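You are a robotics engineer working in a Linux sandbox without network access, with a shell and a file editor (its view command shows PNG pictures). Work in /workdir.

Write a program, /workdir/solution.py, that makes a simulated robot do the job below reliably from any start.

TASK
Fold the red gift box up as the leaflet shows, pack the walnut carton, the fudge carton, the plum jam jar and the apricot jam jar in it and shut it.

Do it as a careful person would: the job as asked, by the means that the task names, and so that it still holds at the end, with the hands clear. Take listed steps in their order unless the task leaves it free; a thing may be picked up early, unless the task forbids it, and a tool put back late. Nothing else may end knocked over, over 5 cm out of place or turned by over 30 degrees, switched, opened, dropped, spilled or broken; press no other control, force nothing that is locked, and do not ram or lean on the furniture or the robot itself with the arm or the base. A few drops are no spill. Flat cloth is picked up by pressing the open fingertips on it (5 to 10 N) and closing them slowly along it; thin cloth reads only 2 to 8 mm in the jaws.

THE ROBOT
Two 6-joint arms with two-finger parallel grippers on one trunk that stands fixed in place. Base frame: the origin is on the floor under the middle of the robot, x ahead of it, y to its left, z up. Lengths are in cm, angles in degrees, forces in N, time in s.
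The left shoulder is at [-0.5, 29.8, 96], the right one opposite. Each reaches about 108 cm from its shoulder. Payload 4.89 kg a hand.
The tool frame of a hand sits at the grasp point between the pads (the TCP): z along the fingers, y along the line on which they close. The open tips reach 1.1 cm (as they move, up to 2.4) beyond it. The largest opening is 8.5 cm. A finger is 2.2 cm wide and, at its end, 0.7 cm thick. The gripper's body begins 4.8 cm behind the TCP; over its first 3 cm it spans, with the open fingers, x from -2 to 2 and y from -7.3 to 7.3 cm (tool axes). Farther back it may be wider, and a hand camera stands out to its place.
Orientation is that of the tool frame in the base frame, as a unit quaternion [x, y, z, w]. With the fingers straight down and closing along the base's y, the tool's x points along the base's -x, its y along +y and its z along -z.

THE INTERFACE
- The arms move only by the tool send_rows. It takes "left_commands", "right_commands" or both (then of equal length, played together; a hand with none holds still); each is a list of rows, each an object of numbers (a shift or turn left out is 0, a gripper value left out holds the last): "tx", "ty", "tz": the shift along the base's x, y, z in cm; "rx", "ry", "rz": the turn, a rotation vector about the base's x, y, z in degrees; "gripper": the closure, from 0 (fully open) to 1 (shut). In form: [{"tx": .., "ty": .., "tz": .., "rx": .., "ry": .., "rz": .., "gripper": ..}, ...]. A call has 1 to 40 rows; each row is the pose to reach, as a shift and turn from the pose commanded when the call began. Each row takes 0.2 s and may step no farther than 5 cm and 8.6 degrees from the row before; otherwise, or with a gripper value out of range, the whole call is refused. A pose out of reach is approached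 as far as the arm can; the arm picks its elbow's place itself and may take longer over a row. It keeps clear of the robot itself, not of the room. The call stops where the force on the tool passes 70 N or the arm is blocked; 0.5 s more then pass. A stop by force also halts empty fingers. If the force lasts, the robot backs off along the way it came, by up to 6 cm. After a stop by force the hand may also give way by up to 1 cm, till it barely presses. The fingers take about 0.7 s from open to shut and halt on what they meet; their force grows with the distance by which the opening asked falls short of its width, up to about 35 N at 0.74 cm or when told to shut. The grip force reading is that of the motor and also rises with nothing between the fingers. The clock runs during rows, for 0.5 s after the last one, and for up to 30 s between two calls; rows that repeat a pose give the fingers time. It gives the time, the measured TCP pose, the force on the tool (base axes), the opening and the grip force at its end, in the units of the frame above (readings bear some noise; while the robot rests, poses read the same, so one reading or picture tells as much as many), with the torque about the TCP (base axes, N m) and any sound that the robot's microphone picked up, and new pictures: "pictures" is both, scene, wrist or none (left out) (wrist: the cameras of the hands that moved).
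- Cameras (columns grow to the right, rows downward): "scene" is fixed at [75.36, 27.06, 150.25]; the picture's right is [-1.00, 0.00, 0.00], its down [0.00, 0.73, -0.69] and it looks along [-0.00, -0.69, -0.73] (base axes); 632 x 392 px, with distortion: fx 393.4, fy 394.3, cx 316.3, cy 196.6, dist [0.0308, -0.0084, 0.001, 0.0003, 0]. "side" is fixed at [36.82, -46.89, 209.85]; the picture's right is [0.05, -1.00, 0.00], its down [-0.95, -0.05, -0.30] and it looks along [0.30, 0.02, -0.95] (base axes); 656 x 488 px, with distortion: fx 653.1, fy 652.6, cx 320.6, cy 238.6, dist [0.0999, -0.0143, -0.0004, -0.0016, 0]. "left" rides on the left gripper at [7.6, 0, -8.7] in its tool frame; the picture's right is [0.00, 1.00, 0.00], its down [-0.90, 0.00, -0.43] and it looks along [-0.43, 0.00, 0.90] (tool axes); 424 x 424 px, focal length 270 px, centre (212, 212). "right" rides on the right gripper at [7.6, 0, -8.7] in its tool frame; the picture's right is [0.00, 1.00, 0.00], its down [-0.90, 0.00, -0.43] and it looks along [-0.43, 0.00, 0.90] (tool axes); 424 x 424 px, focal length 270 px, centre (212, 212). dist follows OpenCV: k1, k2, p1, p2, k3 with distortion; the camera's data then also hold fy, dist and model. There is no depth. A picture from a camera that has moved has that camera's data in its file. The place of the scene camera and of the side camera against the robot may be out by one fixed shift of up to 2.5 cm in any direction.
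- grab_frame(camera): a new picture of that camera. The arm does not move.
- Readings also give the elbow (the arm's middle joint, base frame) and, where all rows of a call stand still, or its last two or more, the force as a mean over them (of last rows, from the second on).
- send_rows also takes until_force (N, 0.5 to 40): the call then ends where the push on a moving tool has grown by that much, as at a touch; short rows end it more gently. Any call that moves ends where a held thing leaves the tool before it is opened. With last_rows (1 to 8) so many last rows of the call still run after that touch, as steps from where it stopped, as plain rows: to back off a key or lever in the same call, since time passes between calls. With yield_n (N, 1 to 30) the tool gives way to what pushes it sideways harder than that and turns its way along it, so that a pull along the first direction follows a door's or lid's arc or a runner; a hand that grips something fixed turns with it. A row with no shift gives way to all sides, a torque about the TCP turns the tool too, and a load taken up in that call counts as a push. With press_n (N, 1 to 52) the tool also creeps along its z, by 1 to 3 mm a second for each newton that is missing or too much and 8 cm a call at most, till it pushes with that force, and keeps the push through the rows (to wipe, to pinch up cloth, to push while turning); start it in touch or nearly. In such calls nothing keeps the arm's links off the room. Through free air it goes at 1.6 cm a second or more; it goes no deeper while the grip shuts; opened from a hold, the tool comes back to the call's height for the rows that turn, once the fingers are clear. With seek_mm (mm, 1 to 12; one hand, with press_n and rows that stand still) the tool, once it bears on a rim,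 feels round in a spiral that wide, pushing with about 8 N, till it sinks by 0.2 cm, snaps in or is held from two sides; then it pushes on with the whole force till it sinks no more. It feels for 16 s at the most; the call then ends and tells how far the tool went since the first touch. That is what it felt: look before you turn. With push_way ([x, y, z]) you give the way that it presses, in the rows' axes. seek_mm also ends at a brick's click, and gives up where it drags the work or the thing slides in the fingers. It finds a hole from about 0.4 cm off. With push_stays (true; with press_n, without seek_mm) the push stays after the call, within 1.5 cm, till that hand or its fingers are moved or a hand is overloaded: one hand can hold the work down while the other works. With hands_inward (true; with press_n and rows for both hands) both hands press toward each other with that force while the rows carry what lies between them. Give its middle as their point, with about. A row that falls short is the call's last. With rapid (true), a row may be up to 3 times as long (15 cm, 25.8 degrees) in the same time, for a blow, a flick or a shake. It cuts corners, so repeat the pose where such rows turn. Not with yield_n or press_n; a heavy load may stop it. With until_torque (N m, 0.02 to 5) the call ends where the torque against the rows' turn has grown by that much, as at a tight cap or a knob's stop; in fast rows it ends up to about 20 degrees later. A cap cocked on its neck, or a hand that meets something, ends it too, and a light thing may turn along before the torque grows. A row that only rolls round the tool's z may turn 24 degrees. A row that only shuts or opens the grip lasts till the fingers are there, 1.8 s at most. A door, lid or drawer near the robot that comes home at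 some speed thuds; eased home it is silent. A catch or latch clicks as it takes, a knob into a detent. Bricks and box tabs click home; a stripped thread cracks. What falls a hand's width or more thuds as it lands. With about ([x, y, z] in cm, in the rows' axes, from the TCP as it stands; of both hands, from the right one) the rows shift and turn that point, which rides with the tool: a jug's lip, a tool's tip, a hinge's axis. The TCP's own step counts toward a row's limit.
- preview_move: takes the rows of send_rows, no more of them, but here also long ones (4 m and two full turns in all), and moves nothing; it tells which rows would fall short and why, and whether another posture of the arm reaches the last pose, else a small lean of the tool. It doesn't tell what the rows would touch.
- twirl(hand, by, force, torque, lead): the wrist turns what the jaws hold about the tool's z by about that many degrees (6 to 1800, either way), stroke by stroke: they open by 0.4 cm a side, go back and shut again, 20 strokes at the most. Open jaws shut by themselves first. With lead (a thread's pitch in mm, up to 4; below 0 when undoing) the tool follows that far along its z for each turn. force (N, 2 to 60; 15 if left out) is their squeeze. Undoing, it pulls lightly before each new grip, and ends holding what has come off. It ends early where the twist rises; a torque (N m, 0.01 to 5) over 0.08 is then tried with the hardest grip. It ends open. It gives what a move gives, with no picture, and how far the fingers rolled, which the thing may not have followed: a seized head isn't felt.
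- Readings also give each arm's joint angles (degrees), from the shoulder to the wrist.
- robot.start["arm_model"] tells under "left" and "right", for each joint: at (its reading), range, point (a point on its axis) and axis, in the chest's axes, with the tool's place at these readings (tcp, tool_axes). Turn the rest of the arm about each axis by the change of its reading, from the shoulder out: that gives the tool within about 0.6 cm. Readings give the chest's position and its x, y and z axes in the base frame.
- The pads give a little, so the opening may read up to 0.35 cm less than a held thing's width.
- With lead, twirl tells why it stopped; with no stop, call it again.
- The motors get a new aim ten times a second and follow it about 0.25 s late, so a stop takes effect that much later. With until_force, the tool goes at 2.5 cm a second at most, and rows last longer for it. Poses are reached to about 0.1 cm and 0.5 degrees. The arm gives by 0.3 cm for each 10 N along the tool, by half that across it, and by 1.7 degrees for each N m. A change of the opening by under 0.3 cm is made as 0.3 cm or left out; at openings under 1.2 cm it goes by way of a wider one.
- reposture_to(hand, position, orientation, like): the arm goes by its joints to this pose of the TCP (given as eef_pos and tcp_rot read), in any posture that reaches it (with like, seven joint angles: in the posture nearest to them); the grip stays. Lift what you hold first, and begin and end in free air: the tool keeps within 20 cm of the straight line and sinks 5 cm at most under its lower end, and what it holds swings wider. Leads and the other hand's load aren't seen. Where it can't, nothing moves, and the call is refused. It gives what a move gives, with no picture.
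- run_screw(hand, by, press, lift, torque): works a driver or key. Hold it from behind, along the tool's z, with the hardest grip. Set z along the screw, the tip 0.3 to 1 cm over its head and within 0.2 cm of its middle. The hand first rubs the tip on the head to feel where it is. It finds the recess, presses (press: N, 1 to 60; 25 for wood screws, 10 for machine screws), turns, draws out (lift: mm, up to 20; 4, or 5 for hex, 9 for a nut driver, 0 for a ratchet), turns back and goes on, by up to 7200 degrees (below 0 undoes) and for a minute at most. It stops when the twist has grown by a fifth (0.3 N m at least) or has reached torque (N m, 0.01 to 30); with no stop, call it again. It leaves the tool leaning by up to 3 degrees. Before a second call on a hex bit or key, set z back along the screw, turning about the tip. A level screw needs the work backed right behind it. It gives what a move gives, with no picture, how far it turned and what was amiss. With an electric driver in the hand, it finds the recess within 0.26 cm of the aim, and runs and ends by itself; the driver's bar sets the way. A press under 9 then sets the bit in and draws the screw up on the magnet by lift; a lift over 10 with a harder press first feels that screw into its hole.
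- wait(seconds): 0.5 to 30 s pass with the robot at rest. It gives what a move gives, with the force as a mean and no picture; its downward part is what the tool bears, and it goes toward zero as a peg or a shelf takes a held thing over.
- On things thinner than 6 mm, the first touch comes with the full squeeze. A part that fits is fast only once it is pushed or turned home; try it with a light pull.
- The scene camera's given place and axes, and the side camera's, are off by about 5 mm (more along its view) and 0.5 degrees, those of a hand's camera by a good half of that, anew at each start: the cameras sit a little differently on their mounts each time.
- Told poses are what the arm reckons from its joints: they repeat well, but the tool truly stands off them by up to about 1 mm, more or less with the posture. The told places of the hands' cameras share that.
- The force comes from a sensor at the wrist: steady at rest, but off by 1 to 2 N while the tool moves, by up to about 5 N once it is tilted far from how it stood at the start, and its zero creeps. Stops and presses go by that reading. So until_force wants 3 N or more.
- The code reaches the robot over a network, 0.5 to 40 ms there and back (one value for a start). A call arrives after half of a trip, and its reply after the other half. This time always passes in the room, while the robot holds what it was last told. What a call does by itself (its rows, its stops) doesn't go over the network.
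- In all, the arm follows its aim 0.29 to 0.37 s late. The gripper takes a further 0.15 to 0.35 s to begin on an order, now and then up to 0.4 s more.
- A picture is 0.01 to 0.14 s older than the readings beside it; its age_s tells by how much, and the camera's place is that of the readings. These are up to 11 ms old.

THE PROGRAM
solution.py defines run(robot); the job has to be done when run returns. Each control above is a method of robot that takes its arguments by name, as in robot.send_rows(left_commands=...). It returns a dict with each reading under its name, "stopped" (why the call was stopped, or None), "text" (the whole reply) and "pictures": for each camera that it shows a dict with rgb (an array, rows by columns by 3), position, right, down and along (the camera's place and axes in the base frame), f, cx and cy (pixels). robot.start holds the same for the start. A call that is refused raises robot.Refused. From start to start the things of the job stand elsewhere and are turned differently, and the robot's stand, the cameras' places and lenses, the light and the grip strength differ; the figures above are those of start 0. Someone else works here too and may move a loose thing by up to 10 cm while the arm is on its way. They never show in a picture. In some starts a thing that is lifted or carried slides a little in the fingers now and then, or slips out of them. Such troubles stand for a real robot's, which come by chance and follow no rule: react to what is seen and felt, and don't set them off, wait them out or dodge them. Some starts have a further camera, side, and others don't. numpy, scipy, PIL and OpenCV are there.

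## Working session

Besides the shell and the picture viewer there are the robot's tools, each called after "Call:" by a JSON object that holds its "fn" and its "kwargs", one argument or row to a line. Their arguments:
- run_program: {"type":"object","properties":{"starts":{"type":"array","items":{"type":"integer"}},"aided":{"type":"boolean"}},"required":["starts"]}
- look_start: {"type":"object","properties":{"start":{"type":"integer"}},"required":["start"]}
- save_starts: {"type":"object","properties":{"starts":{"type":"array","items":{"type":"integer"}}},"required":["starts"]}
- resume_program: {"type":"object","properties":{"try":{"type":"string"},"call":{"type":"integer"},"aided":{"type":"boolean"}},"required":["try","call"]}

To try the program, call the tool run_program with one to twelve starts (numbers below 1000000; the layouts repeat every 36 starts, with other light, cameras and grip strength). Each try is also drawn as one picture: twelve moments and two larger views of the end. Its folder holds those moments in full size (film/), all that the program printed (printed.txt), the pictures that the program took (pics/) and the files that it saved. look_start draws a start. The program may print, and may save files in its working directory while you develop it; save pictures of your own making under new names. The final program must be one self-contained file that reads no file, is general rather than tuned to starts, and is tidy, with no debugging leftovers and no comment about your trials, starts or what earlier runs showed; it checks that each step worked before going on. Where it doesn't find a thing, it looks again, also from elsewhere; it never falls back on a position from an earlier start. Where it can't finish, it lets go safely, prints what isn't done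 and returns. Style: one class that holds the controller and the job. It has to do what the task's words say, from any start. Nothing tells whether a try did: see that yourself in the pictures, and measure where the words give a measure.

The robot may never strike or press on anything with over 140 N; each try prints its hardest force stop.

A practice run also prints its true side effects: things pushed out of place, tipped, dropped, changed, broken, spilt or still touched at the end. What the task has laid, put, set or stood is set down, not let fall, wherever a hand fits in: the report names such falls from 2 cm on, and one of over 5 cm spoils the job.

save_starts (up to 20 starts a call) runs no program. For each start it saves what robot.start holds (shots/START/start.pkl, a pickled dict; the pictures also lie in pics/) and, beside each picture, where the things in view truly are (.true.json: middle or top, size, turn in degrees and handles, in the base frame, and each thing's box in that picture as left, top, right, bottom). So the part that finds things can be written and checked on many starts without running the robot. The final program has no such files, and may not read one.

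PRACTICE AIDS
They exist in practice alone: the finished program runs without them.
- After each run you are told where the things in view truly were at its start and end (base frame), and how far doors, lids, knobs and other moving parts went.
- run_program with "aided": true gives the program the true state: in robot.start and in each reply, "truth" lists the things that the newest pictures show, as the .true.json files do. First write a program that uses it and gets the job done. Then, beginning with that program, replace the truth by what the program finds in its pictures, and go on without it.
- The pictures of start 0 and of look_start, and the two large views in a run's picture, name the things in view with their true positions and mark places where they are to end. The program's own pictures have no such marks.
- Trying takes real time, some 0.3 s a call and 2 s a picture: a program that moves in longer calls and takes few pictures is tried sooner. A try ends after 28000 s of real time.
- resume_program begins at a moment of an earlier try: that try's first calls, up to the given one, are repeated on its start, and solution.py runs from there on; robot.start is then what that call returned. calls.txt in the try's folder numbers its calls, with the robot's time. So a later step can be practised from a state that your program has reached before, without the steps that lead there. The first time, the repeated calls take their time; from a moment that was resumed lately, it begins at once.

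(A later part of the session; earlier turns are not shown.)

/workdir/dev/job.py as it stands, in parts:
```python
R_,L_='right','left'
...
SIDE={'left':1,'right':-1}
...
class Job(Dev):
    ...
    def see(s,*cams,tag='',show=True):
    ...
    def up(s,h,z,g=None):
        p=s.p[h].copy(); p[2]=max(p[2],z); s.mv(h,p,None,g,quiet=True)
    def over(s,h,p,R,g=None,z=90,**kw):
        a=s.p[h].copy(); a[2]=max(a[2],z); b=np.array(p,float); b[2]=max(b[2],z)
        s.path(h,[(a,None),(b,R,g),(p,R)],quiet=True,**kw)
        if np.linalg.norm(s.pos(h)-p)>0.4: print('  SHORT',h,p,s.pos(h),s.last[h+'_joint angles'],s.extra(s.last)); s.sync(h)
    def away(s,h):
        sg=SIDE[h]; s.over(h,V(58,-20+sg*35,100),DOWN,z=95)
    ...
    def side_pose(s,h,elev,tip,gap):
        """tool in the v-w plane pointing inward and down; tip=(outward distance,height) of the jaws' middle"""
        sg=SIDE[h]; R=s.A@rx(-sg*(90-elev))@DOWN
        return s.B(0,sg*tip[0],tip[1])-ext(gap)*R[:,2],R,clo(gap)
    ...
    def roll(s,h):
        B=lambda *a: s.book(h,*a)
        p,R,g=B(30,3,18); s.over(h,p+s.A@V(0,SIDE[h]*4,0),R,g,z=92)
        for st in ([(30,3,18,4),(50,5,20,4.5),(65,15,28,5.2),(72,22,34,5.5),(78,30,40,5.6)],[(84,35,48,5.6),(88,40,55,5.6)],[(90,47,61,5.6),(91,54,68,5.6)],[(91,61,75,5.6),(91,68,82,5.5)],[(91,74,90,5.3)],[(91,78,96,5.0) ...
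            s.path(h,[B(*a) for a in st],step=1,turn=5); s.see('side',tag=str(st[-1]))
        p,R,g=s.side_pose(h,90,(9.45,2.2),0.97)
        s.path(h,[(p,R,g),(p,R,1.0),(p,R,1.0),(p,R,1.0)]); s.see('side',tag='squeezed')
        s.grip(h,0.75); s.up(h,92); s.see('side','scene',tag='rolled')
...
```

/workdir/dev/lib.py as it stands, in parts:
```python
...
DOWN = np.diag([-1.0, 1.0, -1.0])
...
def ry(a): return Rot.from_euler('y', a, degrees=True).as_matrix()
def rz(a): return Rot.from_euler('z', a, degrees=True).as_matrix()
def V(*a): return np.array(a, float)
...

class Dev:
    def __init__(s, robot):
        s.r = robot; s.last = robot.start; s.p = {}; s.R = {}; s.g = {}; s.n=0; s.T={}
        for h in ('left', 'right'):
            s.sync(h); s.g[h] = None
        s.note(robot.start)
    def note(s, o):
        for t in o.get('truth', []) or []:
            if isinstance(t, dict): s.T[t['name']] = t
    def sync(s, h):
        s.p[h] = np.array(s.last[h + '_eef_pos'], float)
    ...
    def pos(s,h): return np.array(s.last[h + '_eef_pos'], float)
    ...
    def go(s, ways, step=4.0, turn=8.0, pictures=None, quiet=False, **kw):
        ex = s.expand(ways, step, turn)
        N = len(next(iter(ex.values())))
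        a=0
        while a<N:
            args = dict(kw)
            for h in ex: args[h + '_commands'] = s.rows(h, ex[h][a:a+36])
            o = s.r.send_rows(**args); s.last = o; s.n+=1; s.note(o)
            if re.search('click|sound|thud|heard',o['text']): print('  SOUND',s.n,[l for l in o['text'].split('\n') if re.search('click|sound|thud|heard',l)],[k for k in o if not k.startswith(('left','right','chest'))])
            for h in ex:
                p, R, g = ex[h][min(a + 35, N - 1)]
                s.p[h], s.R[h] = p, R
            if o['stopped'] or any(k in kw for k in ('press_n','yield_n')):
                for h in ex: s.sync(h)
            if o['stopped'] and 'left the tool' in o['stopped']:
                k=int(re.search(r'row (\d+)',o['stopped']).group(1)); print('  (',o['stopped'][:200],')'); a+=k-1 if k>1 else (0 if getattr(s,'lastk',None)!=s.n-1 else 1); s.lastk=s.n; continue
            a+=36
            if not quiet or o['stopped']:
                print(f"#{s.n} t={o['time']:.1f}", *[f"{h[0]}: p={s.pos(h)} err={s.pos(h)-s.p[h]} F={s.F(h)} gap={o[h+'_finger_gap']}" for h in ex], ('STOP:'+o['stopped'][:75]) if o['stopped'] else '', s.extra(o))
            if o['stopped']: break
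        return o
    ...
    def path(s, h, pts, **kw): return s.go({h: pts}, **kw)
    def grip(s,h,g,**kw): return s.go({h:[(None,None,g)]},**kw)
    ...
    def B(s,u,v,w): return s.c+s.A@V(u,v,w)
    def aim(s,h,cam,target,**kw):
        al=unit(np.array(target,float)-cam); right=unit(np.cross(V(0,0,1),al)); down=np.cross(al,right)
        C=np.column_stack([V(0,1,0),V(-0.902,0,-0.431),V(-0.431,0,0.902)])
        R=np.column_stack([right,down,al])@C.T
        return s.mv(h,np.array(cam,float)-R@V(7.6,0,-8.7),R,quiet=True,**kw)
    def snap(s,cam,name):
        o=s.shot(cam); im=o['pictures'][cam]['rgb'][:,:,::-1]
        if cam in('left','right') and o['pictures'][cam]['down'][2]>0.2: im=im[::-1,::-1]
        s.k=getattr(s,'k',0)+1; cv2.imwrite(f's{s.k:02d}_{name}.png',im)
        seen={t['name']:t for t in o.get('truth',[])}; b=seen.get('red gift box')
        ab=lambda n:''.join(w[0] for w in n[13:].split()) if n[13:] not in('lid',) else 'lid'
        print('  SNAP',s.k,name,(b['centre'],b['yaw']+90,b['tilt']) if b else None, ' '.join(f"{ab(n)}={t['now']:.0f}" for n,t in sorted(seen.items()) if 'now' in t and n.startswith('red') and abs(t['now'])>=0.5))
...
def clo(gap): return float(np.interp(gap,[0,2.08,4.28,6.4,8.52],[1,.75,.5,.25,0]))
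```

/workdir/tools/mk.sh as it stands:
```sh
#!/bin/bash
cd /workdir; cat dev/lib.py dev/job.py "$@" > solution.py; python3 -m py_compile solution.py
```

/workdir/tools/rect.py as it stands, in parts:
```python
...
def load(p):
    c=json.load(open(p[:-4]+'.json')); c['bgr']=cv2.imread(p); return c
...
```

```bash
cd /workdir; head -32 runs/026_start0/printed.txt | cut -c1-260; tail -45 runs/026_start0/calls.txt | head -20
```

```text
#4 t=345.7 r: p=[ 68.37 -33.34  82.99] err=[ 0.04 -0.09  0.12] F=[ 1.3 -0.1  1.7] gap=7.0  
 SEE (78, 30, 40, 5.6) #5 ([68.5, -23.4, 74.1], -1.0, 0) lbe=87 lfe=86 liw=16 low=42 rbe=90 rfe=90 riw=35 row=90 rwt=13
#6 t=347.9 r: p=[ 68.41 -31.01  82.13] err=[ 0.04 -0.03  0.16] F=[-0.2  0.1  1.9] gap=6.44  
 SEE (88, 40, 55, 5.6) #7 ([68.5, -23.4, 74.1], -1.0, 0) lbe=88 lfe=86 liw=16 low=42 rbe=90 rfe=90 riw=41 row=90 rwt=48
  ( stopped in row 5 (right hand): the held thing left the tool; the commanded pose is now the measured one )
#9 t=351.2 r: p=[ 68.42 -30.63  80.39] err=[ 0.04 -0.13  0.16] F=[-0.2 -3.   3. ] gap=5.52  
 SEE (91, 54, 68, 5.6) #10 ([68.5, -23.4, 74.1], -1.0, 0) lbe=88 lfe=86 liw=16 low=42 rbe=90 rfe=90 riw=41 row=90 rwt=78
  ( stopped in row 3 (right hand): the held thing left the tool; the commanded pose is now the measured one )
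#12 t=353.6 r: p=[ 68.38 -31.4   78.63] err=[0.02 0.05 0.05] F=[0.2 1.6 1.9] gap=3.6  
 SEE (91, 68, 82, 5.5) #13 ([68.5, -23.1, 74.1], -1.0, 0) lbe=91 lfe=90 liw=16 low=43 rbe=90 rfe=90 riw=50 row=90 rwt=99
#14 t=355.2 r: p=[ 68.37 -31.82  78.51] err=[ 0.02 -0.04  0.24] F=[ 0.3 -0.9  4.3] gap=2.52  
 SEE (91, 74, 90, 5.3) #15 ([68.5, -23.1, 74.1], -1.0, 0) lbe=91 lfe=90 liw=16 low=43 rbe=90 rfe=90 riw=62 row=90 rwt=98
#16 t=357.0 r: p=[ 68.35 -32.17  78.6 ] err=[0.01 0.07 0.23] F=[0.1 1.9 5. ] gap=1.96  
 SEE (91, 78, 96, 5.0) #17 ([68.5, -23.1, 74.1], -1.0, 0) lbe=91 lfe=89 liw=16 low=43 rbe=90 rfe=90 riw=86 row=89 rwt=82
#18 t=358.6 r: p=[ 68.37 -32.62  78.69] err=[ 0.03 -0.07  0.04] F=[ 0.4 -1.9  1.7] gap=0.92  
 SEE squeezed #19 ([68.5, -23.1, 74.1], -1.0, 0) lbe=91 lfe=90 liw=16 low=43 rbe=90 rfe=90 riw=110 row=90 rwt=70
#20 t=359.9 r: p=[ 68.31 -32.51  78.62] err=[-0.03  0.04 -0.03] F=[-0.2  0.7  0.4] gap=2.12  
 SEE rolled #23 ([68.5, -23.1, 74.1], -1.0, 0) bw=90 fw=91 lbe=91 lfe=90 liw=16 low=43 rwt=69
#25 t=368.4 r: p=[ 68.45 -32.42  83.03] err=[0. 0. 0.] F=[-3.3 -0.3 24.8] gap=5.72  
 SEE seated #27 ([68.6, -23.1, 74.1], -1.0, 0) lbe=91 lfe=90 liw=16 low=43 rbe=90 rfe=90 riw=109 row=90 rwt=70
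  ( stopped in row 1 (left hand): the held thing left the tool; the commanded pose is now the measured one )
 SEE L released #32 ([68.6, -23.1, 74.1], -1.0, 0) bw=83 fw=91 rbe=90 rfe=90 riw=108 row=90 rwt=70
#34 t=382.3 l: p=[ 68.84 -13.24  82.85] err=[ 0.07  0.01 -0.02] F=[0.8 3.5 0.9] gap=7.04  
 SEE (78, 30, 40, 5.6) #35 ([68.6, -23.1, 74.1], -1.0, 0) lbe=90 lfe=90 liw=36 low=90 lwt=13 rbe=90 rfe=90 riw=108 row=90 rwt=70
#36 t=384.4 l: p=[ 68.75 -15.52  81.92] err=[ 0.02  0.   -0.05] F=[0.2 2.4 2. ] gap=6.4  
 SEE (88, 40, 55, 5.6) #37 ([68.6, -23.1, 74.1], -1.0, 0) lbe=90 lfe=90 liw=44 low=90 lwt=48 rbe=90 rfe=90 riw=108 row=90 rwt=70
  ( stopped in row 5 (left hand): the held thing left the tool; the commanded pose is now the measured one )
#39 t=387.9 l: p=[ 68.81 -15.95  80.3 ] err=[0.09 0.05 0.07] F=[1.5 4.1 2.8] gap=5.6  
 SEE (91, 54, 68, 5.6) #40 ([68.6, -23.1, 74.1], -1.0, 0) lbe=90 lfe=90 liw=48 low=90 lwt=71 rbe=90 rfe=90 riw=108 row=90 rwt=70
  ( stopped in row 3 (left hand): the held thing left the tool; the commanded pose is now the measured one )
#42 t=390.8 l: p=[ 68.78 -15.03  78.67] err=[0.04 0.02 0.09] F=[0.4 3.3 3.6] gap=3.64  
 SEE (91, 68, 82, 5.5) #43 ([68.6, -23.2, 74.1], -1.0, 0) lbe=90 lfe=90 liw=77 low=90 lwt=72 rbe=90 rfe=90 riw=108 row=90 rwt=70
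194 366.1 s send_rows
195 368.4 s send_rows
196 368.5 s grab_frame
197 368.5 s grab_frame
198 369.5 s send_rows
199 370.6 s send_rows
200 372.8 s send_rows
201 372.8 s grab_frame
202 372.9 s grab_frame
203 377.4 s send_rows
204 382.3 s send_rows
205 382.3 s grab_frame
206 384.4 s send_rows
207 384.4 s grab_frame
208 386.8 s send_rows
209 387.9 s send_rows
210 388.0 s grab_frame
211 389.9 s send_rows
212 390.8 s send_rows
213 390.8 s grab_frame
```

View /workdir/runs/026_start0/s01_r.png

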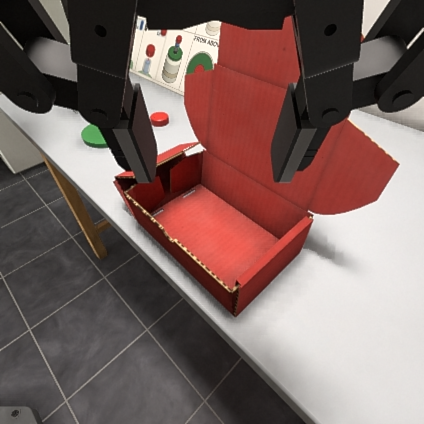

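```bash
cd /workdir; cat > dev/e16.py <<'E'
def run(robot):
    d=Job(robot); d.see('side','scene')
    print({k:v for k,v in d.T['red gift box right inner wall'].items()})
    d.away(R_)
    d.aim(L_,d.B(-2,2,19),d.B(-2.5,-9,0)); d.snap(L_,'l')
    d.away(L_)
    h=R_
    # shut finger pushes the foot of the inner wall outward, other finger outside
    p,R,g=d.side_pose(h,90,(9.45,0.8),3.0)
    d.over(h,p,R,g,z=90)
    d.path(h,[(p,R,1.0)]*4); d.see(tag='deep squeeze'); print(d.last['text'])
    d.path(h,[(p-Z*.2,R),(p-Z*.4,R),(p-Z*.4,R)]); d.see(tag='down')
    d.grip(h,0.7); d.see(tag='open'); d.up(h,92); d.away(R_)
    d.aim(L_,d.B(-2,2,19),d.B(-2.5,-9,0)); d.snap(L_,'l')
E
tools/mk.sh dev/e16.py; tail -1 runs/026_start0/calls.txt
```

```text
238 417.8 s grab_frame
```

Call:
{"fn": "resume_program", "kwargs": {
  "try": "026_start0",
  "call": 236,
  "aided": true
}}

```text
start 0: the program ran to its end; ended at 433 s after 17 calls; force stops 0; side effects: none; picture: runs/027_start0/film.png
truly, at the start (base frame, cm): red gift box middle [74.7, -34.1, 74.1], turned -83.0 degrees; walnut carton middle [88.1, -9.5, 75.1], turned -63.0 degrees; red gift box inside top [75.1, -34.0, 74.3], turned -83.0 degrees; fudge carton middle [88.9, -53.5, 75.1], turned -94.0 degrees; plum jam jar middle [70.1, -4.7, 76.0], turned -65.0 degrees; apricot jam jar middle [82.2, -64.0, 76.0], turned -72.0 degrees; jar lid middle [72.5, 12.0, 75.3], turned 0.0 degrees; red gift box right front ear middle [67.0, -47.4, 74.1], turned to -0.0 degrees (shut 90.0, open 0.0); red gift box left inner wall middle [72.0, -13.9, 74.1], turned to 0.0 degrees (shut 90.0, open 0.0); red gift box left wall top middle [72.5, -17.4, 74.1], turned to 0.0 degrees (shut 90.0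, open 0.0); red gift box left front ear middle [63.8, -23.1, 74.1], turned to -0.0 degrees (shut 90.0, open 0.0); red gift box front wall middle [65.3, -35.3, 74.1], turned to 0.0 degrees (shut 90.0, open 0.0); red gift box right wall top middle [76.9, -50.7, 74.1], turned to 0.0 degrees (shut 90.0, open 0.0); red gift box right outer wall middle [76.4, -47.1, 74.1], turned to 0.0 degrees (shut 90.0, open 0.0); red gift box right inner wall middle [77.3, -54.3, 74.1], turned to 0.0 degrees (shut 90.0, open 0.0); red gift box left outer wall middle [73.0, -21.0, 74.1], turned to 0.0 degrees (shut 90.0, open 0.0)
truly, at the end (base frame, cm): red gift box middle [68.8, -23.1, 74.1], turned -91.0 degrees; walnut carton middle [84.0, -65.0, 75.1], turned -90.0 degrees; red gift box inside top [69.2, -23.1, 74.3], turned -91.0 degrees; fudge carton middle [89.5, -55.1, 75.1], turned -94.0 degrees; plum jam jar middle [68.0, -67.0, 76.0], turned -65.0 degrees; apricot jam jar middle [68.0, -79.0, 76.0], turned -72.0 degrees; red gift box right wall top middle [68.6, -32.6, 80.9], turned to 69.6 degrees (shut 90.0, open 0.0); red gift box right inner wall middle [68.6, -32.2, 77.7], turned to 107.7 degrees (shut 90.0, open 0.0); red gift box right outer wall middle [68.6, -33.0, 77.5], turned to 89.7 degrees (shut 90.0, open 0.0); red gift box right front ear middle [64.8, -32.6, 77.6], turned to 89.5 degrees (shut 90.0, open 0.0); red gift box right lid wing middle [76.4, -34.5, 86.7], turned to -0.3 degrees (shut 90.0, open 0.0); red gift box right back ear middle [72.4, -32.7, 77.6], turned to 89.5 degrees (shut 90.0, open 0.0); red gift box lid middle [76.6, -23.3, 86.6], turned to -0.8 degrees (shut 90.0, open 0.0); red gift box front wall middle [62.3, -23.0, 77.4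], turned to 83.0 degrees (shut 90.0, open 0.0); red gift box back wall middle [75.4, -23.3, 77.4], turned to 83.0 degrees (shut 90.0, open 0.0); red gift box tuck flap middle [77.8, -23.3, 95.5], turned to -0.0 degrees (shut 90.0, open 0.0)
truly, parts that move: red gift box right front ear turns from 90 (shut) to 0 (open) degrees: -0 at the start, -0 to 90 on the way, 89.5 at the end; red gift box left inner wall turns from 90 (shut) to 0 (open) degrees: 0 at the start, 0 to 111.2 on the way, 59.9 at the end; red gift box left wall top turns from 90 (shut) to 0 (open) degrees: 0 at the start, 0 to 72.2 on the way, 40.5 at the end; red gift box left front ear turns from 90 (shut) to 0 (open) degrees: -0 at the start, -0 to 90 on the way, 81.2 at the end; red gift box front wall turns from 90 (shut) to 0 (open) degrees: 0 at the start, 0 to 91.3 on the way, 83 at the end; red gift box right wall top turns from 90 (shut) to 0 (open) degrees: 0 at the start, 0 to 99.2 on the way, 69.6 at the end; red gift box right outer wall turns from 90 (shut) to 0 (open) degrees: 0 at the start, 0 to 90.4 on the way, 89.7 at the end; red gift box right inner wall turns from 90 (shut) to 0 (open) degrees: 0 at the start, 0 to 110.4 on the way, 107.7 at the end
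) bw=83 fw=83 lid=-1 rbe=90 rfe=90 riw=108 row=90 rwt=70
  SHORT left [ 58.  15. 100.] [ 66.21 -29.21  84.94] [40.6, 80.1, 0.0, 2.3, 85.6, 86.4, -53.1] left hand out of reach, approached as far as the arm can: row 1 (row 1: joint 3 at its end (1 is at the shoulder); short by 3.4 cm and 0.0 degrees)
  SHORT right [ 68.64 -32.55  77.17] [ 67.71 -36.81  92.3 ] [-9.6, 21.9, 0.0, 97.0, 118.5, 85.2, -7.5] right hand out of reach, approached as far as the arm can: row 8 (row 8: the arm would meet the other arm; short by 3.2 cm and 0.0 degrees)
#8 t=427.5 r: p=[ 67.73 -36.44  92.3 ] err=[-0.91 -3.89 15.13] F=[  1.7 -41.3  23.4] gap=0.0  right hand out of reach, approached as far as the arm can: row 1 (row 1: the arm would meet the other arm; short by 3.9 cm and 1.0 degrees)
 SEE deep squeeze #9 ([68.8, -23.1, 74.1], -1.0, 0) bw=83 fw=83 rbe=90 rfe=90 riw=108 row=90 rwt=70
time: 427.5
left_eef_pos: [68.11, -29.67, 83.92]
left_tcp_rot: [0.726, 0.681, -0.071, 0.067]
left_contact_force: [-1.1, 43.3, -22.6]
left_moment: [-4.84, -0.08, -0.09]
left_finger_gap: 5.52
left_grasp_force: 0.1
left_joint angles: [38.6, 77.1, 0.0, 11.3, 94.9, 80.8, -54.6]
left_elbow: [37.92, 15.6, 105.5]
right_eef_pos: [67.73, -36.44, 92.3]
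right_tcp_rot: [0.015, 0.999, 0.036, 0.007]
right_contact_force: [1.7, -41.3, 23.4]
right_moment: [2.64, 0.0, -0.13]
right_finger_gap: 0.0
right_grasp_force: 25.5
right_joint angles: [-9.0, 21.8, 0.0, 97.3, 119.3, 85.9, -7.3]
right_elbow: [21.71, -43.8, 135.48]
right hand out of reach, approached as far as the arm can: row 1 (row 1: the arm would meet the other arm; short by 3.9 cm and 1.0 degrees)
right joints allow a turn about the tool's z of: [180.0, -70.0]
chest position: [0.01, -0.01, 95.98]
chest axes: [[1.0, 0.0, 0.0], [0.0, 1.0, 0.0], [0.0, 0.0, 1.0]]
#10 t=428.8 r: p=[ 67.73 -36.43  92.09] err=[-0.91 -3.88 15.32] F=[  0.2 -40.7  26.5] gap=0.0  
 SEE down #11 ([68.8, -23.1, 74.1], -1.0, 0) bw=83 fw=83 rbe=90 rfe=90 riw=108 row=90 rwt=70
#12 t=430.4 r: p=[ 67.74 -36.78  91.77] err=[-0.9  -4.23 15.  ] F=[  2.6 -50.9  19.3] gap=2.2  
 SEE open #13 ([68.8, -23.1, 74.1], -1.0, 0) bw=83 fw=83 rbe=90 rfe=90 riw=108 row=90 rwt=70
  SHORT right [ 58. -55. 100.] [ 67.57 -36.83  94.29] [-8.8, 20.9, 0.0, 95.0, 115.0, 87.3, -6.3] right hand out of reach, approached as far as the arm can: row 1 (row 1: the arm would meet the other arm; short by 3.0 cm and 0.0 degrees)
  SNAP 2 l ([68.8, -23.1, 74.1], -1.0, 0) bw=83 fw=83 lid=-1 rbe=90 rfe=90 riw=108 row=90 rwt=70
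```

```bash
cd /workdir; cat > dev/e16.py <<'E'
def run(robot):
    d=Job(robot); d.see('side','scene')
    print({k:v for k,v in d.T['red gift box right inner wall'].items()})
    def peek():
        R=d.A@rz(-90)@DOWN
        d.over(R_,d.B(-2,-2,11),R,0.0,z=92); d.snap(R_,'r'); d.up(R_,92)
    peek()
    h=R_
    p,R,g=d.side_pose(h,90,(9.45,0.8),3.0)
    d.over(h,p,R,g,z=90)
    d.path(h,[(p,R,1.0)]*4); d.see(tag='deep squeeze')
    d.path(h,[(p-Z*.2,R),(p-Z*.4,R),(p-Z*.4,R)]); d.see(tag='down')
    d.grip(h,0.7); d.see(tag='open'); d.up(h,92)
    peek()
E
tools/mk.sh dev/e16.py
```

```text
(no output)
```

Call:
{"fn": "resume_program", "kwargs": {
  "try": "026_start0",
  "call": 236,
  "aided": true
}}

```text
start 0: the program ran to its end; ended at 440 s after 16 calls; force stops 0; side effects: none; picture: runs/028_start0/film.png
truly, at the start (base frame, cm): red gift box middle [74.7, -34.1, 74.1], turned -83.0 degrees; walnut carton middle [88.1, -9.5, 75.1], turned -63.0 degrees; red gift box inside top [75.1, -34.0, 74.3], turned -83.0 degrees; fudge carton middle [88.9, -53.5, 75.1], turned -94.0 degrees; plum jam jar middle [70.1, -4.7, 76.0], turned -65.0 degrees; apricot jam jar middle [82.2, -64.0, 76.0], turned -72.0 degrees; jar lid middle [72.5, 12.0, 75.3], turned 0.0 degrees; red gift box right front ear middle [67.0, -47.4, 74.1], turned to -0.0 degrees (shut 90.0, open 0.0); red gift box left inner wall middle [72.0, -13.9, 74.1], turned to 0.0 degrees (shut 90.0, open 0.0); red gift box left wall top middle [72.5, -17.4, 74.1], turned to 0.0 degrees (shut 90.0, open 0.0); red gift box left front ear middle [63.8, -23.1, 74.1], turned to -0.0 degrees (shut 90.0, open 0.0); red gift box front wall middle [65.3, -35.3, 74.1],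 turned to 0.0 degrees (shut 90.0, open 0.0); red gift box right wall top middle [76.9, -50.7, 74.1], turned to 0.0 degrees (shut 90.0, open 0.0); red gift box right outer wall middle [76.4, -47.1, 74.1], turned to 0.0 degrees (shut 90.0, open 0.0); red gift box right inner wall middle [77.3, -54.3, 74.1], turned to 0.0 degrees (shut 90.0, open 0.0); red gift box left outer wall middle [73.0, -21.0, 74.1], turned to 0.0 degrees (shut 90.0, open 0.0)
truly, at the end (base frame, cm): red gift box middle [68.9, -23.1, 74.1], turned -91.0 degrees; walnut carton middle [84.0, -65.0, 75.1], turned -90.0 degrees; red gift box inside top [69.3, -23.1, 74.3], turned -91.0 degrees; fudge carton middle [89.5, -55.1, 75.1], turned -94.0 degrees; plum jam jar middle [68.0, -67.0, 76.0], turned -65.0 degrees; apricot jam jar middle [68.0, -79.0, 76.0], turned -72.0 degrees; red gift box lid middle [76.6, -23.3, 86.6], turned to -0.8 degrees (shut 90.0, open 0.0); red gift box tuck flap middle [77.8, -23.3, 95.5], turned to -0.0 degrees (shut 90.0, open 0.0); red gift box right wall top middle [68.7, -32.6, 80.9], turned to 69.6 degrees (shut 90.0, open 0.0); red gift box right lid wing middle [76.4, -34.4, 86.7], turned to -0.3 degrees (shut 90.0, open 0.0); red gift box front wall middle [62.3, -23.0, 77.4], turned to 83.0 degrees (shut 90.0, open 0.0); red gift box right inner wall middle [68.7, -32.2, 77.7], turned to 109.4 degrees (shut 90.0, open 0.0); red gift box right front ear middle [64.9, -32.5, 77.6], turned to 89.6 degrees (shut 90.0, open 0.0); red gift box right outer wall middle [68.7, -32.9, 77.5], turned to 90.0 degrees (shut 90.0, open 0.0); red gift box back wall middle [75.4, -23.3, 77.4], turned to 83.0 degrees (shut 90.0, open 0.0); red gift box left inner wall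 middle [69.1, -11.8, 81.5], turned to 59.8 degrees (shut 90.0, open 0.0)
truly, parts that move: red gift box right front ear turns from 90 (shut) to 0 (open) degrees: -0 at the start, -0 to 89.6 on the way, 89.6 at the end; red gift box left inner wall turns from 90 (shut) to 0 (open) degrees: 0 at the start, 0 to 59.9 on the way, 59.8 at the end; red gift box left wall top turns from 90 (shut) to 0 (open) degrees: 0 at the start, 0 to 0 on the way, 0 at the end; red gift box left front ear turns from 90 (shut) to 0 (open) degrees: -0 at the start, -0 to 81.2 on the way, 81 at the end; red gift box front wall turns from 90 (shut) to 0 (open) degrees: 0 at the start, 0 to 83 on the way, 83 at the end; red gift box right wall top turns from 90 (shut) to 0 (open) degrees: 0 at the start, 0 to 69.6 on the way, 69.6 at the end; red gift box right outer wall turns from 90 (shut) to 0 (open) degrees: 0 at the start, 0 to 90 on the way, 90 at the end; red gift box right inner wall turns from 90 (shut) to 0 (open) degrees: 0 at the start, 0 to 110.6 on the way, 109.4 at the end
 SEE  #2 ([68.8, -23.1, 74.1], -1.0, 0) bw=83 fw=83 rbe=90 rfe=90 riw=108 row=90 rwt=70
{'name': 'red gift box right inner wall', 'centre': [68.6, -32.2, 77.7], 'handles': [[68.6, -32.1, 75.3]], 'moves': 'turns', 'axis': [-1.0, 0.02, 0.0], 'pivot': [68.6, -32.3, 81.0], 'now': 107.7, 'shut_open': [90.0, 0.0]}
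  SNAP 1 r ([68.8, -23.1, 74.1], -1.0, 0) bw=83 fw=83 liw=60 lid=-1 rbe=90 rfe=90 riw=108 row=90 rwt=70
#7 t=430.1 r: p=[ 68.55 -32.56  77.17] err=[-0.09 -0.01 -0.  ] F=[-0.4  0.2  0.7] gap=0.92  
 SEE deep squeeze #8 ([68.8, -23.0, 74.2], -1.0, 0) bw=83 fw=83 lfe=81 rbe=90 rfe=90 riw=111 row=90 rwt=69
#9 t=431.5 r: p=[ 68.62 -32.57  77.18] err=[-0.02 -0.02  0.41] F=[-2.7  0.5 10.9] gap=0.92  
 SEE down #10 ([68.9, -23.0, 74.1], -1.0, 0) bw=83 fw=83 lfe=81 rbe=90 rfe=90 riw=110 row=90 rwt=70
#11 t=433.2 r: p=[ 68.62 -32.57  77.19] err=[-0.02 -0.02  0.42] F=[-0.2  0.3  0.4] gap=2.52  
 SEE open #12 ([68.9, -23.1, 74.1], -1.0, 0) bw=83 fw=83 lfe=81 rbe=90 rfe=90 riw=109 row=90 rwt=70
  SNAP 2 r ([68.9, -23.1, 74.1], -1.0, 0) bw=83 fw=83 liw=60 lid=-1 rbe=90 rfe=90 riw=109 row=90 rwt=70
```

```bash
cd /workdir; python3 - <<'E'
import cv2,numpy as np
a=[cv2.resize(cv2.imread(f'runs/028_start0/s0{i}_r.png')[60:330,60:364],None,fx=2.2,fy=2.2,interpolation=cv2.INTER_CUBIC) for i in (1,2)]
cv2.imwrite('view/a.png',np.hstack(a))
E
```

```text
(no output)
```

View /workdir/view/a.png

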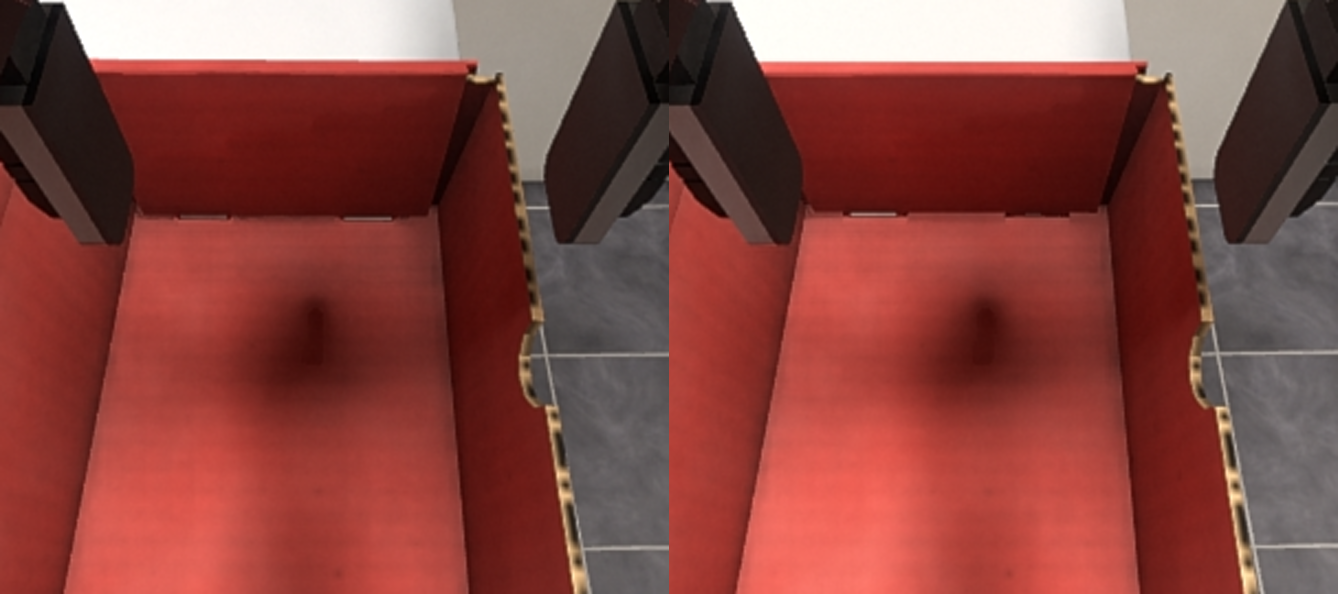

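```bash
cd /workdir; python3 - <<'E'
import json,glob,numpy as np,collections
D=collections.defaultdict(list)
for s in range(36):
    T={}
    for f in glob.glob(f'shots/{s}/pics/*.true.json'):
        for t in json.load(open(f))['things']: T[t['name']]=t
    b=T.get('red gift box')
    if not b: continue
    a=np.radians(b['yaw']+90); A=np.array([[np.cos(a),np.sin(a)],[-np.sin(a),np.cos(a)]])
    for n,t in T.items():
        if n.startswith('red gift box') and 'pivot' in t:
            f=lambda p:np.abs(A@(np.array(p[:2])-b['centre'][:2]))
            D[n[13:].replace('left ','').replace('right ','')].append(np.r_[f(t['pivot']),t['pivot'][2],f(t['centre']),f(t['handles'][0])])
np.set_printoptions(precision=3,suppress=True)
for n,v in D.items(): print(n,len(v),np.mean(v,0))
print(b); print(T.get('red gift box inside'))
E
```

```text
Traceback (most recent call last):
  File "<stdin>", line 13, in <module>
KeyError: 'handles'
```

```bash
cd /workdir; python3 - <<'E'
import json,glob,numpy as np,collections
D=collections.defaultdict(list)
for s in range(36):
    T={}
    for f in glob.glob(f'shots/{s}/pics/*.true.json'):
        for t in json.load(open(f))['things']: T[t['name']]=t
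    b=T.get('red gift box')
    if not b: continue
    a=np.radians(b['yaw']+90); A=np.array([[np.cos(a),np.sin(a)],[-np.sin(a),np.cos(a)]])
    for n,t in T.items():
        if n.startswith('red gift box') and 'pivot' in t:
            f=lambda p:np.abs(A@(np.array(p[:2])-b['centre'][:2]))
            D[n[13:].replace('left ','').replace('right ','')].append(np.r_[f(t['pivot']),t['pivot'][2],f(t['centre']),f(t['handles'][0]) if 'handles' in t else [0,0]])
np.set_printoptions(precision=3,suppress=True)
for n,v in D.items(): print(n,len(v),np.mean(v,0))
print(b); print(T.get('red gift box inside'))
E
```

```text
front ear 69 [ 9.53   9.495 74.1    9.328 12.247  8.931 14.436]
inner wall 57 [ 0.07  17.117 74.1    0.087 20.368  0.088 22.844]
wall top 52 [ 0.072 16.425 74.1    0.076 16.792  0.     0.   ]
front wall 31 [ 6.145  0.045 74.1    9.424  0.043  0.     0.   ]
outer wall 44 [ 0.06   9.816 74.1    0.067 13.15   0.     0.   ]
back ear 5 [ 9.529  9.472 74.1    9.326 12.232  8.938 14.436]
{'name': 'red gift box', 'centre': [76.5, -30.5, 74.1], 'size': [19.6, 12.3, 0.3], 'yaw': -91.0, 'tilt': 0, 'foot_top_z': [74.0, 74.3], 'box': [0, 220, 87, 277]}
{'name': 'red gift box inside', 'top': [76.9, -30.5, 74.3], 'size': [15.2, 9.6], 'yaw': -91.0}
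```

```bash
cd /workdir; python3 - <<'E'
import re
s=open('dev/lib.py').read()
a=s.index("\n            if re.search('click"); b=s.index("\n",a+5); s=s[:a]+s[b:]
s=s.replace("class Dev:\n    def __init__(s, robot):\n        s.r = robot;","""class Spy:
    def __init__(s,r): s._r=r; s.start=r.start; s.Refused=r.Refused
    def __getattr__(s,n):
        def f(**k):
            o=getattr(s._r,n)(**k)
            ex=[l for l in o['text'].split('\\n') if l.strip() and not re.match(r'(time|left_|right_|chest|left joints|right joints|stopped|left hand out|right hand out)',l)]
            if ex and n!='grab_frame' or any(re.search('click|sound|thud|hear',l) for l in ex): print('  TEXT',n,o.get('time'),[l[:160] for l in ex][:3])
            return o
        return f
class Dev:
    def __init__(s, robot):
        s.r = Spy(robot);""")
open('dev/lib.py','w').write(s)
E
cat > dev/e16.py <<'E'
def run(robot):
    d=Job(robot); d.see('side','scene',show=False)
    d.roll(R_)
    h=R_
    R=d.A@DOWN
    d.over(h,d.B(0,-8.9,7.6+TIP),R,1.0,z=88)
    for f in (15,30,50):
        d.path(h,[(None,None)]*10,press_n=f,push_way=[0,0,-1]); d.see('side','scene',tag=f'press {f}')
    p=d.p[h].copy()
    d.path(h,[(p+V(0,y,0),None) for y in (-.1,-.2,-.3,-.3,-.3)],press_n=50,push_way=[0,0,-1]); d.see('side','scene',tag='wiggle')
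    d.up(h,90); d.see('side','scene',tag='up')
E
tools/mk.sh dev/e16.py
```

```text
(no output)
```

Call:
{"fn": "resume_program", "kwargs": {
  "try": "023_start0",
  "call": 170,
  "aided": true
}}

```text
start 0: the program ran to its end; ended at 375 s after 39 calls; force stops 0; side effects: gift left front ear is still touched; gift left back ear is still touched; gift lid is still touched; gift left dust is still touched; picture: runs/029_start0/film.png
truly, at the start (base frame, cm): red gift box middle [74.7, -34.1, 74.1], turned -83.0 degrees; walnut carton middle [88.1, -9.5, 75.1], turned -63.0 degrees; red gift box inside top [75.1, -34.0, 74.3], turned -83.0 degrees; fudge carton middle [88.9, -53.5, 75.1], turned -94.0 degrees; plum jam jar middle [70.1, -4.7, 76.0], turned -65.0 degrees; apricot jam jar middle [82.2, -64.0, 76.0], turned -72.0 degrees; jar lid middle [72.5, 12.0, 75.3], turned 0.0 degrees; red gift box right front ear middle [67.0, -47.4, 74.1], turned to -0.0 degrees (shut 90.0, open 0.0); red gift box left inner wall middle [72.0, -13.9, 74.1], turned to 0.0 degrees (shut 90.0, open 0.0); red gift box left wall top middle [72.5, -17.4, 74.1], turned to 0.0 degrees (shut 90.0, open 0.0); red gift box left front ear middle [63.8, -23.1, 74.1], turned to -0.0 degrees (shut 90.0, open 0.0); red gift box front wall middle [65.3, -35.3, 74.1], turned to 0.0 degrees (shut 90.0, open 0.0); red gift box right wall top middle [76.9, -50.7, 74.1], turned to 0.0 degrees (shut 90.0, open 0.0); red gift box right outer wall middle [76.4, -47.1, 74.1], turned to 0.0 degrees (shut 90.0, open 0.0); red gift box right inner wall middle [77.3, -54.3, 74.1], turned to 0.0 degrees (shut 90.0, open 0.0); red gift box left outer wall middle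 [73.0, -21.0, 74.1], turned to 0.0 degrees (shut 90.0, open 0.0)
truly, at the end (base frame, cm): red gift box middle [68.6, -23.3, 74.2], turned -91.0 degrees; walnut carton middle [84.0, -65.0, 75.1], turned -90.0 degrees; red gift box inside top [69.0, -23.3, 74.3], turned -91.0 degrees; fudge carton middle [89.5, -55.1, 75.1], turned -94.0 degrees; plum jam jar middle [68.0, -67.0, 76.0], turned -65.0 degrees; apricot jam jar middle [68.0, -79.0, 76.0], turned -72.0 degrees; red gift box left front ear middle [65.4, -13.6, 77.3], turned to 87.4 degrees (shut 90.0, open 0.0); red gift box left back ear middle [72.1, -13.8, 77.3], turned to 88.4 degrees (shut 90.0, open 0.0); red gift box left outer wall middle [68.8, -11.0, 76.4], turned to 42.8 degrees (shut 90.0, open 0.0); red gift box left wall top middle [68.9, -8.4, 78.9], turned to 1.0 degrees (shut 90.0, open 0.0); red gift box right wall top middle [68.4, -32.8, 80.7], turned to 94.9 degrees (shut 90.0, open 0.0); red gift box right lid wing middle [75.1, -34.6, 86.8], turned to 0.1 degrees (shut 90.0, open 0.0); red gift box left inner wall middle [68.9, -6.5, 81.9], turned to 15.5 degrees (shut 90.0, open 0.0); red gift box left lid wing middle [75.7, -12.3, 86.8], turned to -1.6 degrees (shut 90.0, open 0.0); red gift box right outer wall middle [68.4, -33.2, 77.5], turned to 89.6 degrees (shut 90.0, open 0.0); red gift box right inner wall middle [68.4, -32.5, 77.5], turned to 85.5 degrees (shut 90.0, open 0.0)
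truly, parts that move: red gift box right front ear turns from 90 (shut) to 0 (open) degrees: -0 at the start, -0 to 90 on the way, 89.6 at the end; red gift box left inner wall turns from 90 (shut) to 0 (open) degrees: 0 at the start, 0 to 15.5 on the way, 15.5 at the end; red gift box left wall top turns from 90 (shut) to 0 (open) degrees: 0 at the start, 0 to 1.1 on the way, 1 at the end; red gift box left front ear turns from 90 (shut) to 0 (open) degrees: -0 at the start, -0 to 87.5 on the way, 87.4 at the end; red gift box front wall turns from 90 (shut) to 0 (open) degrees: 0 at the start, 0 to 91 on the way, 91 at the end; red gift box right wall top turns from 90 (shut) to 0 (open) degrees: 0 at the start, 0 to 99.2 on the way, 94.9 at the end; red gift box right outer wall turns from 90 (shut) to 0 (open) degrees: 0 at the start, 0 to 90.4 on the way, 89.6 at the end; red gift box right inner wall turns from 90 (shut) to 0 (open) degrees: 0 at the start, 0 to 109.3 on the way, 85.5 at the end
1], -1.0, 0) lbe=88 lfe=86 liw=16 low=42 rbe=90 rfe=90 riw=42 row=90 rwt=48
  ( stopped in row 5 (right hand): the held thing left the tool; the commanded pose is now the measured one )
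#9 t=350.9 r: p=[ 68.42 -30.63  80.41] err=[ 0.04 -0.13  0.18] F=[ 0.4 -2.9  3.5] gap=5.52  
 SEE (91, 54, 68, 5.6) #10 ([68.5, -23.4, 74.1], -1.0, 0) lbe=88 lfe=86 liw=16 low=42 rbe=90 rfe=90 riw=41 row=90 rwt=77
  ( stopped in row 3 (right hand): the held thing left the tool; the commanded pose is now the measured one )
#12 t=353.1 r: p=[ 68.38 -31.46  78.59] err=[ 0.02 -0.01  0.01] F=[0.2 1.6 2.3] gap=3.56  
 SEE (91, 68, 82, 5.5) #13 ([68.5, -23.2, 74.1], -1.0, 0) lbe=90 lfe=88 liw=16 low=43 rbe=90 rfe=90 riw=50 row=90 rwt=99
#14 t=354.8 r: p=[ 68.33 -31.87  78.34] err=[-0.02  0.01  0.07] F=[0.4 1.1 1.5] gap=2.56  
 SEE (91, 74, 90, 5.3) #15 ([68.5, -23.2, 74.1], -1.0, 0) lbe=90 lfe=88 liw=16 low=43 rbe=90 rfe=90 riw=62 row=90 rwt=98
#16 t=356.4 r: p=[ 68.35 -32.37  78.51] err=[ 0.01 -0.03  0.14] F=[0.4 0.2 2.9] gap=2.0  
 SEE (91, 78, 96, 5.0) #17 ([68.5, -23.3, 74.1], -1.0, 0) lbe=88 lfe=87 liw=16 low=43 rbe=90 rfe=90 riw=85 row=89 rwt=82
#18 t=358.3 r: p=[ 68.32 -32.81  78.71] err=[-0.02 -0.06  0.06] F=[ 0.3 -2.6  0. ] gap=0.92  
 SEE squeezed #19 ([68.5, -23.3, 74.2], -1.0, 0) lbe=88 lfe=87 liw=16 low=43 rbe=90 rfe=90 riw=109 row=90 rwt=71
#20 t=359.7 r: p=[ 68.36 -32.78  78.69] err=[ 0.02 -0.03  0.04] F=[-0.3  0.5  0.1] gap=2.12  
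 SEE rolled #23 ([68.5, -23.3, 74.2], -1.0, 0) bw=90 fw=91 lbe=88 lfe=87 liw=16 llw=-2 low=43 rwt=78
  TEXT send_rows 366.4 ['heard: click, click']
#25 t=366.4 r: p=[ 68.39 -32.19  83.17] err=[0. 0. 0.] F=[-4.8  0.6 14.2] gap=0.0  heard: click, click
 SEE press 15 #27 ([68.5, -23.3, 74.1], -1.0, 0) lbe=88 lfe=87 liw=16 low=43 rbe=90 rfe=90 riw=89 row=90 rwt=90
#28 t=369.2 r: p=[ 68.4  -32.21  83.04] err=[0. 0. 0.] F=[-7.4  0.4 30.7] gap=0.0  
 SEE press 30 #30 ([68.6, -23.3, 74.1], -1.0, 0) lbe=88 lfe=87 liw=16 low=43 rbe=90 rfe=90 riw=86 row=90 rwt=95
#31 t=372.0 r: p=[ 68.42 -32.19  82.99] err=[0. 0. 0.] F=[-12.5   0.3  50. ] gap=0.0  
 SEE press 50 #33 ([68.6, -23.3, 74.1], -1.0, 0) lbe=88 lfe=87 liw=16 low=43 rbe=90 rfe=90 riw=86 row=90 rwt=95
#34 t=373.8 r: p=[ 68.43 -32.22  82.99] err=[0. 0. 0.] F=[-11.9   7.1  47.9] gap=0.0  
 SEE wiggle #36 ([68.6, -23.3, 74.1], -1.0, 0) lbe=88 lfe=87 liw=16 low=43 rbe=90 rfe=90 riw=86 row=90 rwt=95
 SEE up #39 ([68.6, -23.3, 74.2], -1.0, 0) lbe=88 lfe=87 liw=16 llw=-2 low=43 riw=86 row=90 rwt=95
```

```bash
cd /workdir
cat >> dev/job.py <<'E'
    def clamp(s,h,side,lean=28,force=45):
        sg=SIDE[side]; R=s.A@ry(-lean)@DOWN
        p=s.B(1.5,9.47*sg,3.2)-TIP*R[:,2]
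        return p,R
E
cat > dev/e16.py <<'E'
def run(robot):
    d=Job(robot); d.see('side','scene')
    h=R_; p,R=d.clamp(h,h)
    d.over(h,p,R,clo(2.5),z=90)
    d.path(h,[(p,R,1.0)]*3); d.see(tag='pinched')
    for f in (25,38,50):
        d.path(h,[(None,None)]*12,press_n=f,push_way=[0,0,-1]); d.see('side','scene',tag=f'press {f}'); print('tip w',(d.pos(h)+TIP*R[:,2])[2]-74)
    d.grip(h,0.7); d.up(h,90); d.see('side','scene',tag='up')
E
tools/mk.sh dev/e16.py
```

```text
(no output)
```

Call:
{"fn": "resume_program", "kwargs": {
  "try": "026_start0",
  "call": 236,
  "aided": true
}}

```text
start 0: the program ran to its end; ended at 437 s after 18 calls; force stops 0; side effects: none; picture: runs/030_start0/film.png
truly, at the start (base frame, cm): red gift box middle [74.7, -34.1, 74.1], turned -83.0 degrees; walnut carton middle [88.1, -9.5, 75.1], turned -63.0 degrees; red gift box inside top [75.1, -34.0, 74.3], turned -83.0 degrees; fudge carton middle [88.9, -53.5, 75.1], turned -94.0 degrees; plum jam jar middle [70.1, -4.7, 76.0], turned -65.0 degrees; apricot jam jar middle [82.2, -64.0, 76.0], turned -72.0 degrees; jar lid middle [72.5, 12.0, 75.3], turned 0.0 degrees; red gift box right front ear middle [67.0, -47.4, 74.1], turned to -0.0 degrees (shut 90.0, open 0.0); red gift box left inner wall middle [72.0, -13.9, 74.1], turned to 0.0 degrees (shut 90.0, open 0.0); red gift box left wall top middle [72.5, -17.4, 74.1], turned to 0.0 degrees (shut 90.0, open 0.0); red gift box left front ear middle [63.8, -23.1, 74.1], turned to -0.0 degrees (shut 90.0, open 0.0); red gift box front wall middle [65.3, -35.3, 74.1], turned to 0.0 degrees (shut 90.0, open 0.0); red gift box right wall top middle [76.9, -50.7, 74.1], turned to 0.0 degrees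 (shut 90.0, open 0.0); red gift box right outer wall middle [76.4, -47.1, 74.1], turned to 0.0 degrees (shut 90.0, open 0.0); red gift box right inner wall middle [77.3, -54.3, 74.1], turned to 0.0 degrees (shut 90.0, open 0.0); red gift box left outer wall middle [73.0, -21.0, 74.1], turned to 0.0 degrees (shut 90.0, open 0.0)
truly, at the end (base frame, cm): red gift box middle [68.9, -23.1, 74.1], turned -91.0 degrees; walnut carton middle [84.0, -65.0, 75.1], turned -90.0 degrees; red gift box inside top [69.3, -23.1, 74.3], turned -91.0 degrees; fudge carton middle [89.5, -55.1, 75.1], turned -94.0 degrees; plum jam jar middle [68.0, -67.0, 76.0], turned -65.0 degrees; apricot jam jar middle [68.0, -79.0, 76.0], turned -72.0 degrees; red gift box right wall top middle [68.8, -32.6, 80.8], turned to 85.5 degrees (shut 90.0, open 0.0); red gift box right lid wing middle [76.1, -34.4, 86.8], turned to -0.3 degrees (shut 90.0, open 0.0); red gift box right inner wall middle [68.8, -32.2, 77.6], turned to 93.8 degrees (shut 90.0, open 0.0); red gift box right outer wall middle [68.7, -32.9, 77.5], turned to 89.6 degrees (shut 90.0, open 0.0); red gift box right back ear middle [72.4, -32.7, 77.6], turned to 89.5 degrees (shut 90.0, open 0.0); red gift box right front ear middle [65.1, -32.5, 77.6], turned to 89.5 degrees (shut 90.0, open 0.0); red gift box lid middle [76.3, -23.2, 86.7], turned to -0.8 degrees (shut 90.0, open 0.0); red gift box tuck flap middle [77.3, -23.2, 95.6], turned to -0.0 degrees (shut 90.0, open 0.0); red gift box back wall middle [75.4, -23.2, 77.5], turned to 84.7 degrees (shut 90.0, open 0.0); red gift box front wall middle [62.5, -23.0, 77.4], turned to 84.8 degrees (shut 90.0, open 0.0)
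truly, parts that move: red gift box right front ear turns from 90 (shut) to 0 (open) degrees: -0 at the start, -0 to 89.6 on the way, 89.5 at the end; red gift box left inner wall turns from 90 (shut) to 0 (open) degrees: 0 at the start, 0 to 0 on the way, 0 at the end; red gift box left wall top turns from 90 (shut) to 0 (open) degrees: 0 at the start, 0 to 0 on the way, 0 at the end; red gift box left front ear turns from 90 (shut) to 0 (open) degrees: -0 at the start, -0 to -0 on the way, -0 at the end; red gift box front wall turns from 90 (shut) to 0 (open) degrees: 0 at the start, 0 to 84.8 on the way, 84.8 at the end; red gift box right wall top turns from 90 (shut) to 0 (open) degrees: 0 at the start, 0 to 85.9 on the way, 85.5 at the end; red gift box right outer wall turns from 90 (shut) to 0 (open) degrees: 0 at the start, 0 to 90.1 on the way, 89.6 at the end; red gift box right inner wall turns from 90 (shut) to 0 (open) degrees: 0 at the start, 0 to 110.6 on the way, 93.8 at the end
 SEE  #2 ([68.8, -23.1, 74.1], -1.0, 0) bw=83 fw=83 rbe=90 rfe=90 riw=108 row=90 rwt=70
#4 t=422.7 r: p=[ 68.87 -32.61  79.42] err=[-0.13 -0.04  0.08] F=[0.9 1.8 0. ] gap=0.92  
 SEE pinched #5 ([68.8, -23.1, 74.2], -1.0, 0) bw=83 fw=83 lbe=81 rbe=90 rfe=90 riw=111 row=90 rwt=70
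#6 t=425.8 r: p=[ 68.87 -32.6   79.38] err=[0. 0. 0.] F=[-4.   2.1 24.9] gap=0.92  
 SEE press 25 #8 ([68.8, -23.1, 74.2], -1.0, 0) bw=83 fw=83 lbe=81 rbe=90 rfe=90 riw=110 row=90 rwt=70
tip w 3.2432668252813954
#9 t=429.0 r: p=[ 68.89 -32.62  79.12] err=[0. 0. 0.] F=[-6.5  2.1 36.8] gap=0.96  
 SEE press 38 #11 ([68.8, -23.1, 74.2], -1.0, 0) bw=83 fw=83 lbe=81 rbe=90 rfe=90 riw=103 row=90 rwt=77
tip w 2.9832668252814045
  TEXT send_rows 432.2 ['heard: click, click']
#12 t=432.2 r: p=[ 69.09 -32.63  77.28] err=[0. 0. 0.] F=[-1.8  2.  49.1] gap=0.92  heard: click, click
 SEE press 50 #14 ([68.8, -23.1, 74.2], -1.0, 0) bw=84 fw=84 lbe=80 rbe=90 rfe=90 riw=96 row=90 rwt=85
tip w 1.1432668252814011
#15 t=434.9 r: p=[ 69.14 -32.63  77.31] err=[0.05 0.   0.03] F=[0.5 2.5 1.7] gap=2.52  
 SEE up #18 ([68.9, -23.1, 74.1], -1.0, 0) bw=85 fw=85 rbe=90 rfe=90 riw=94 row=90 rwt=86
```

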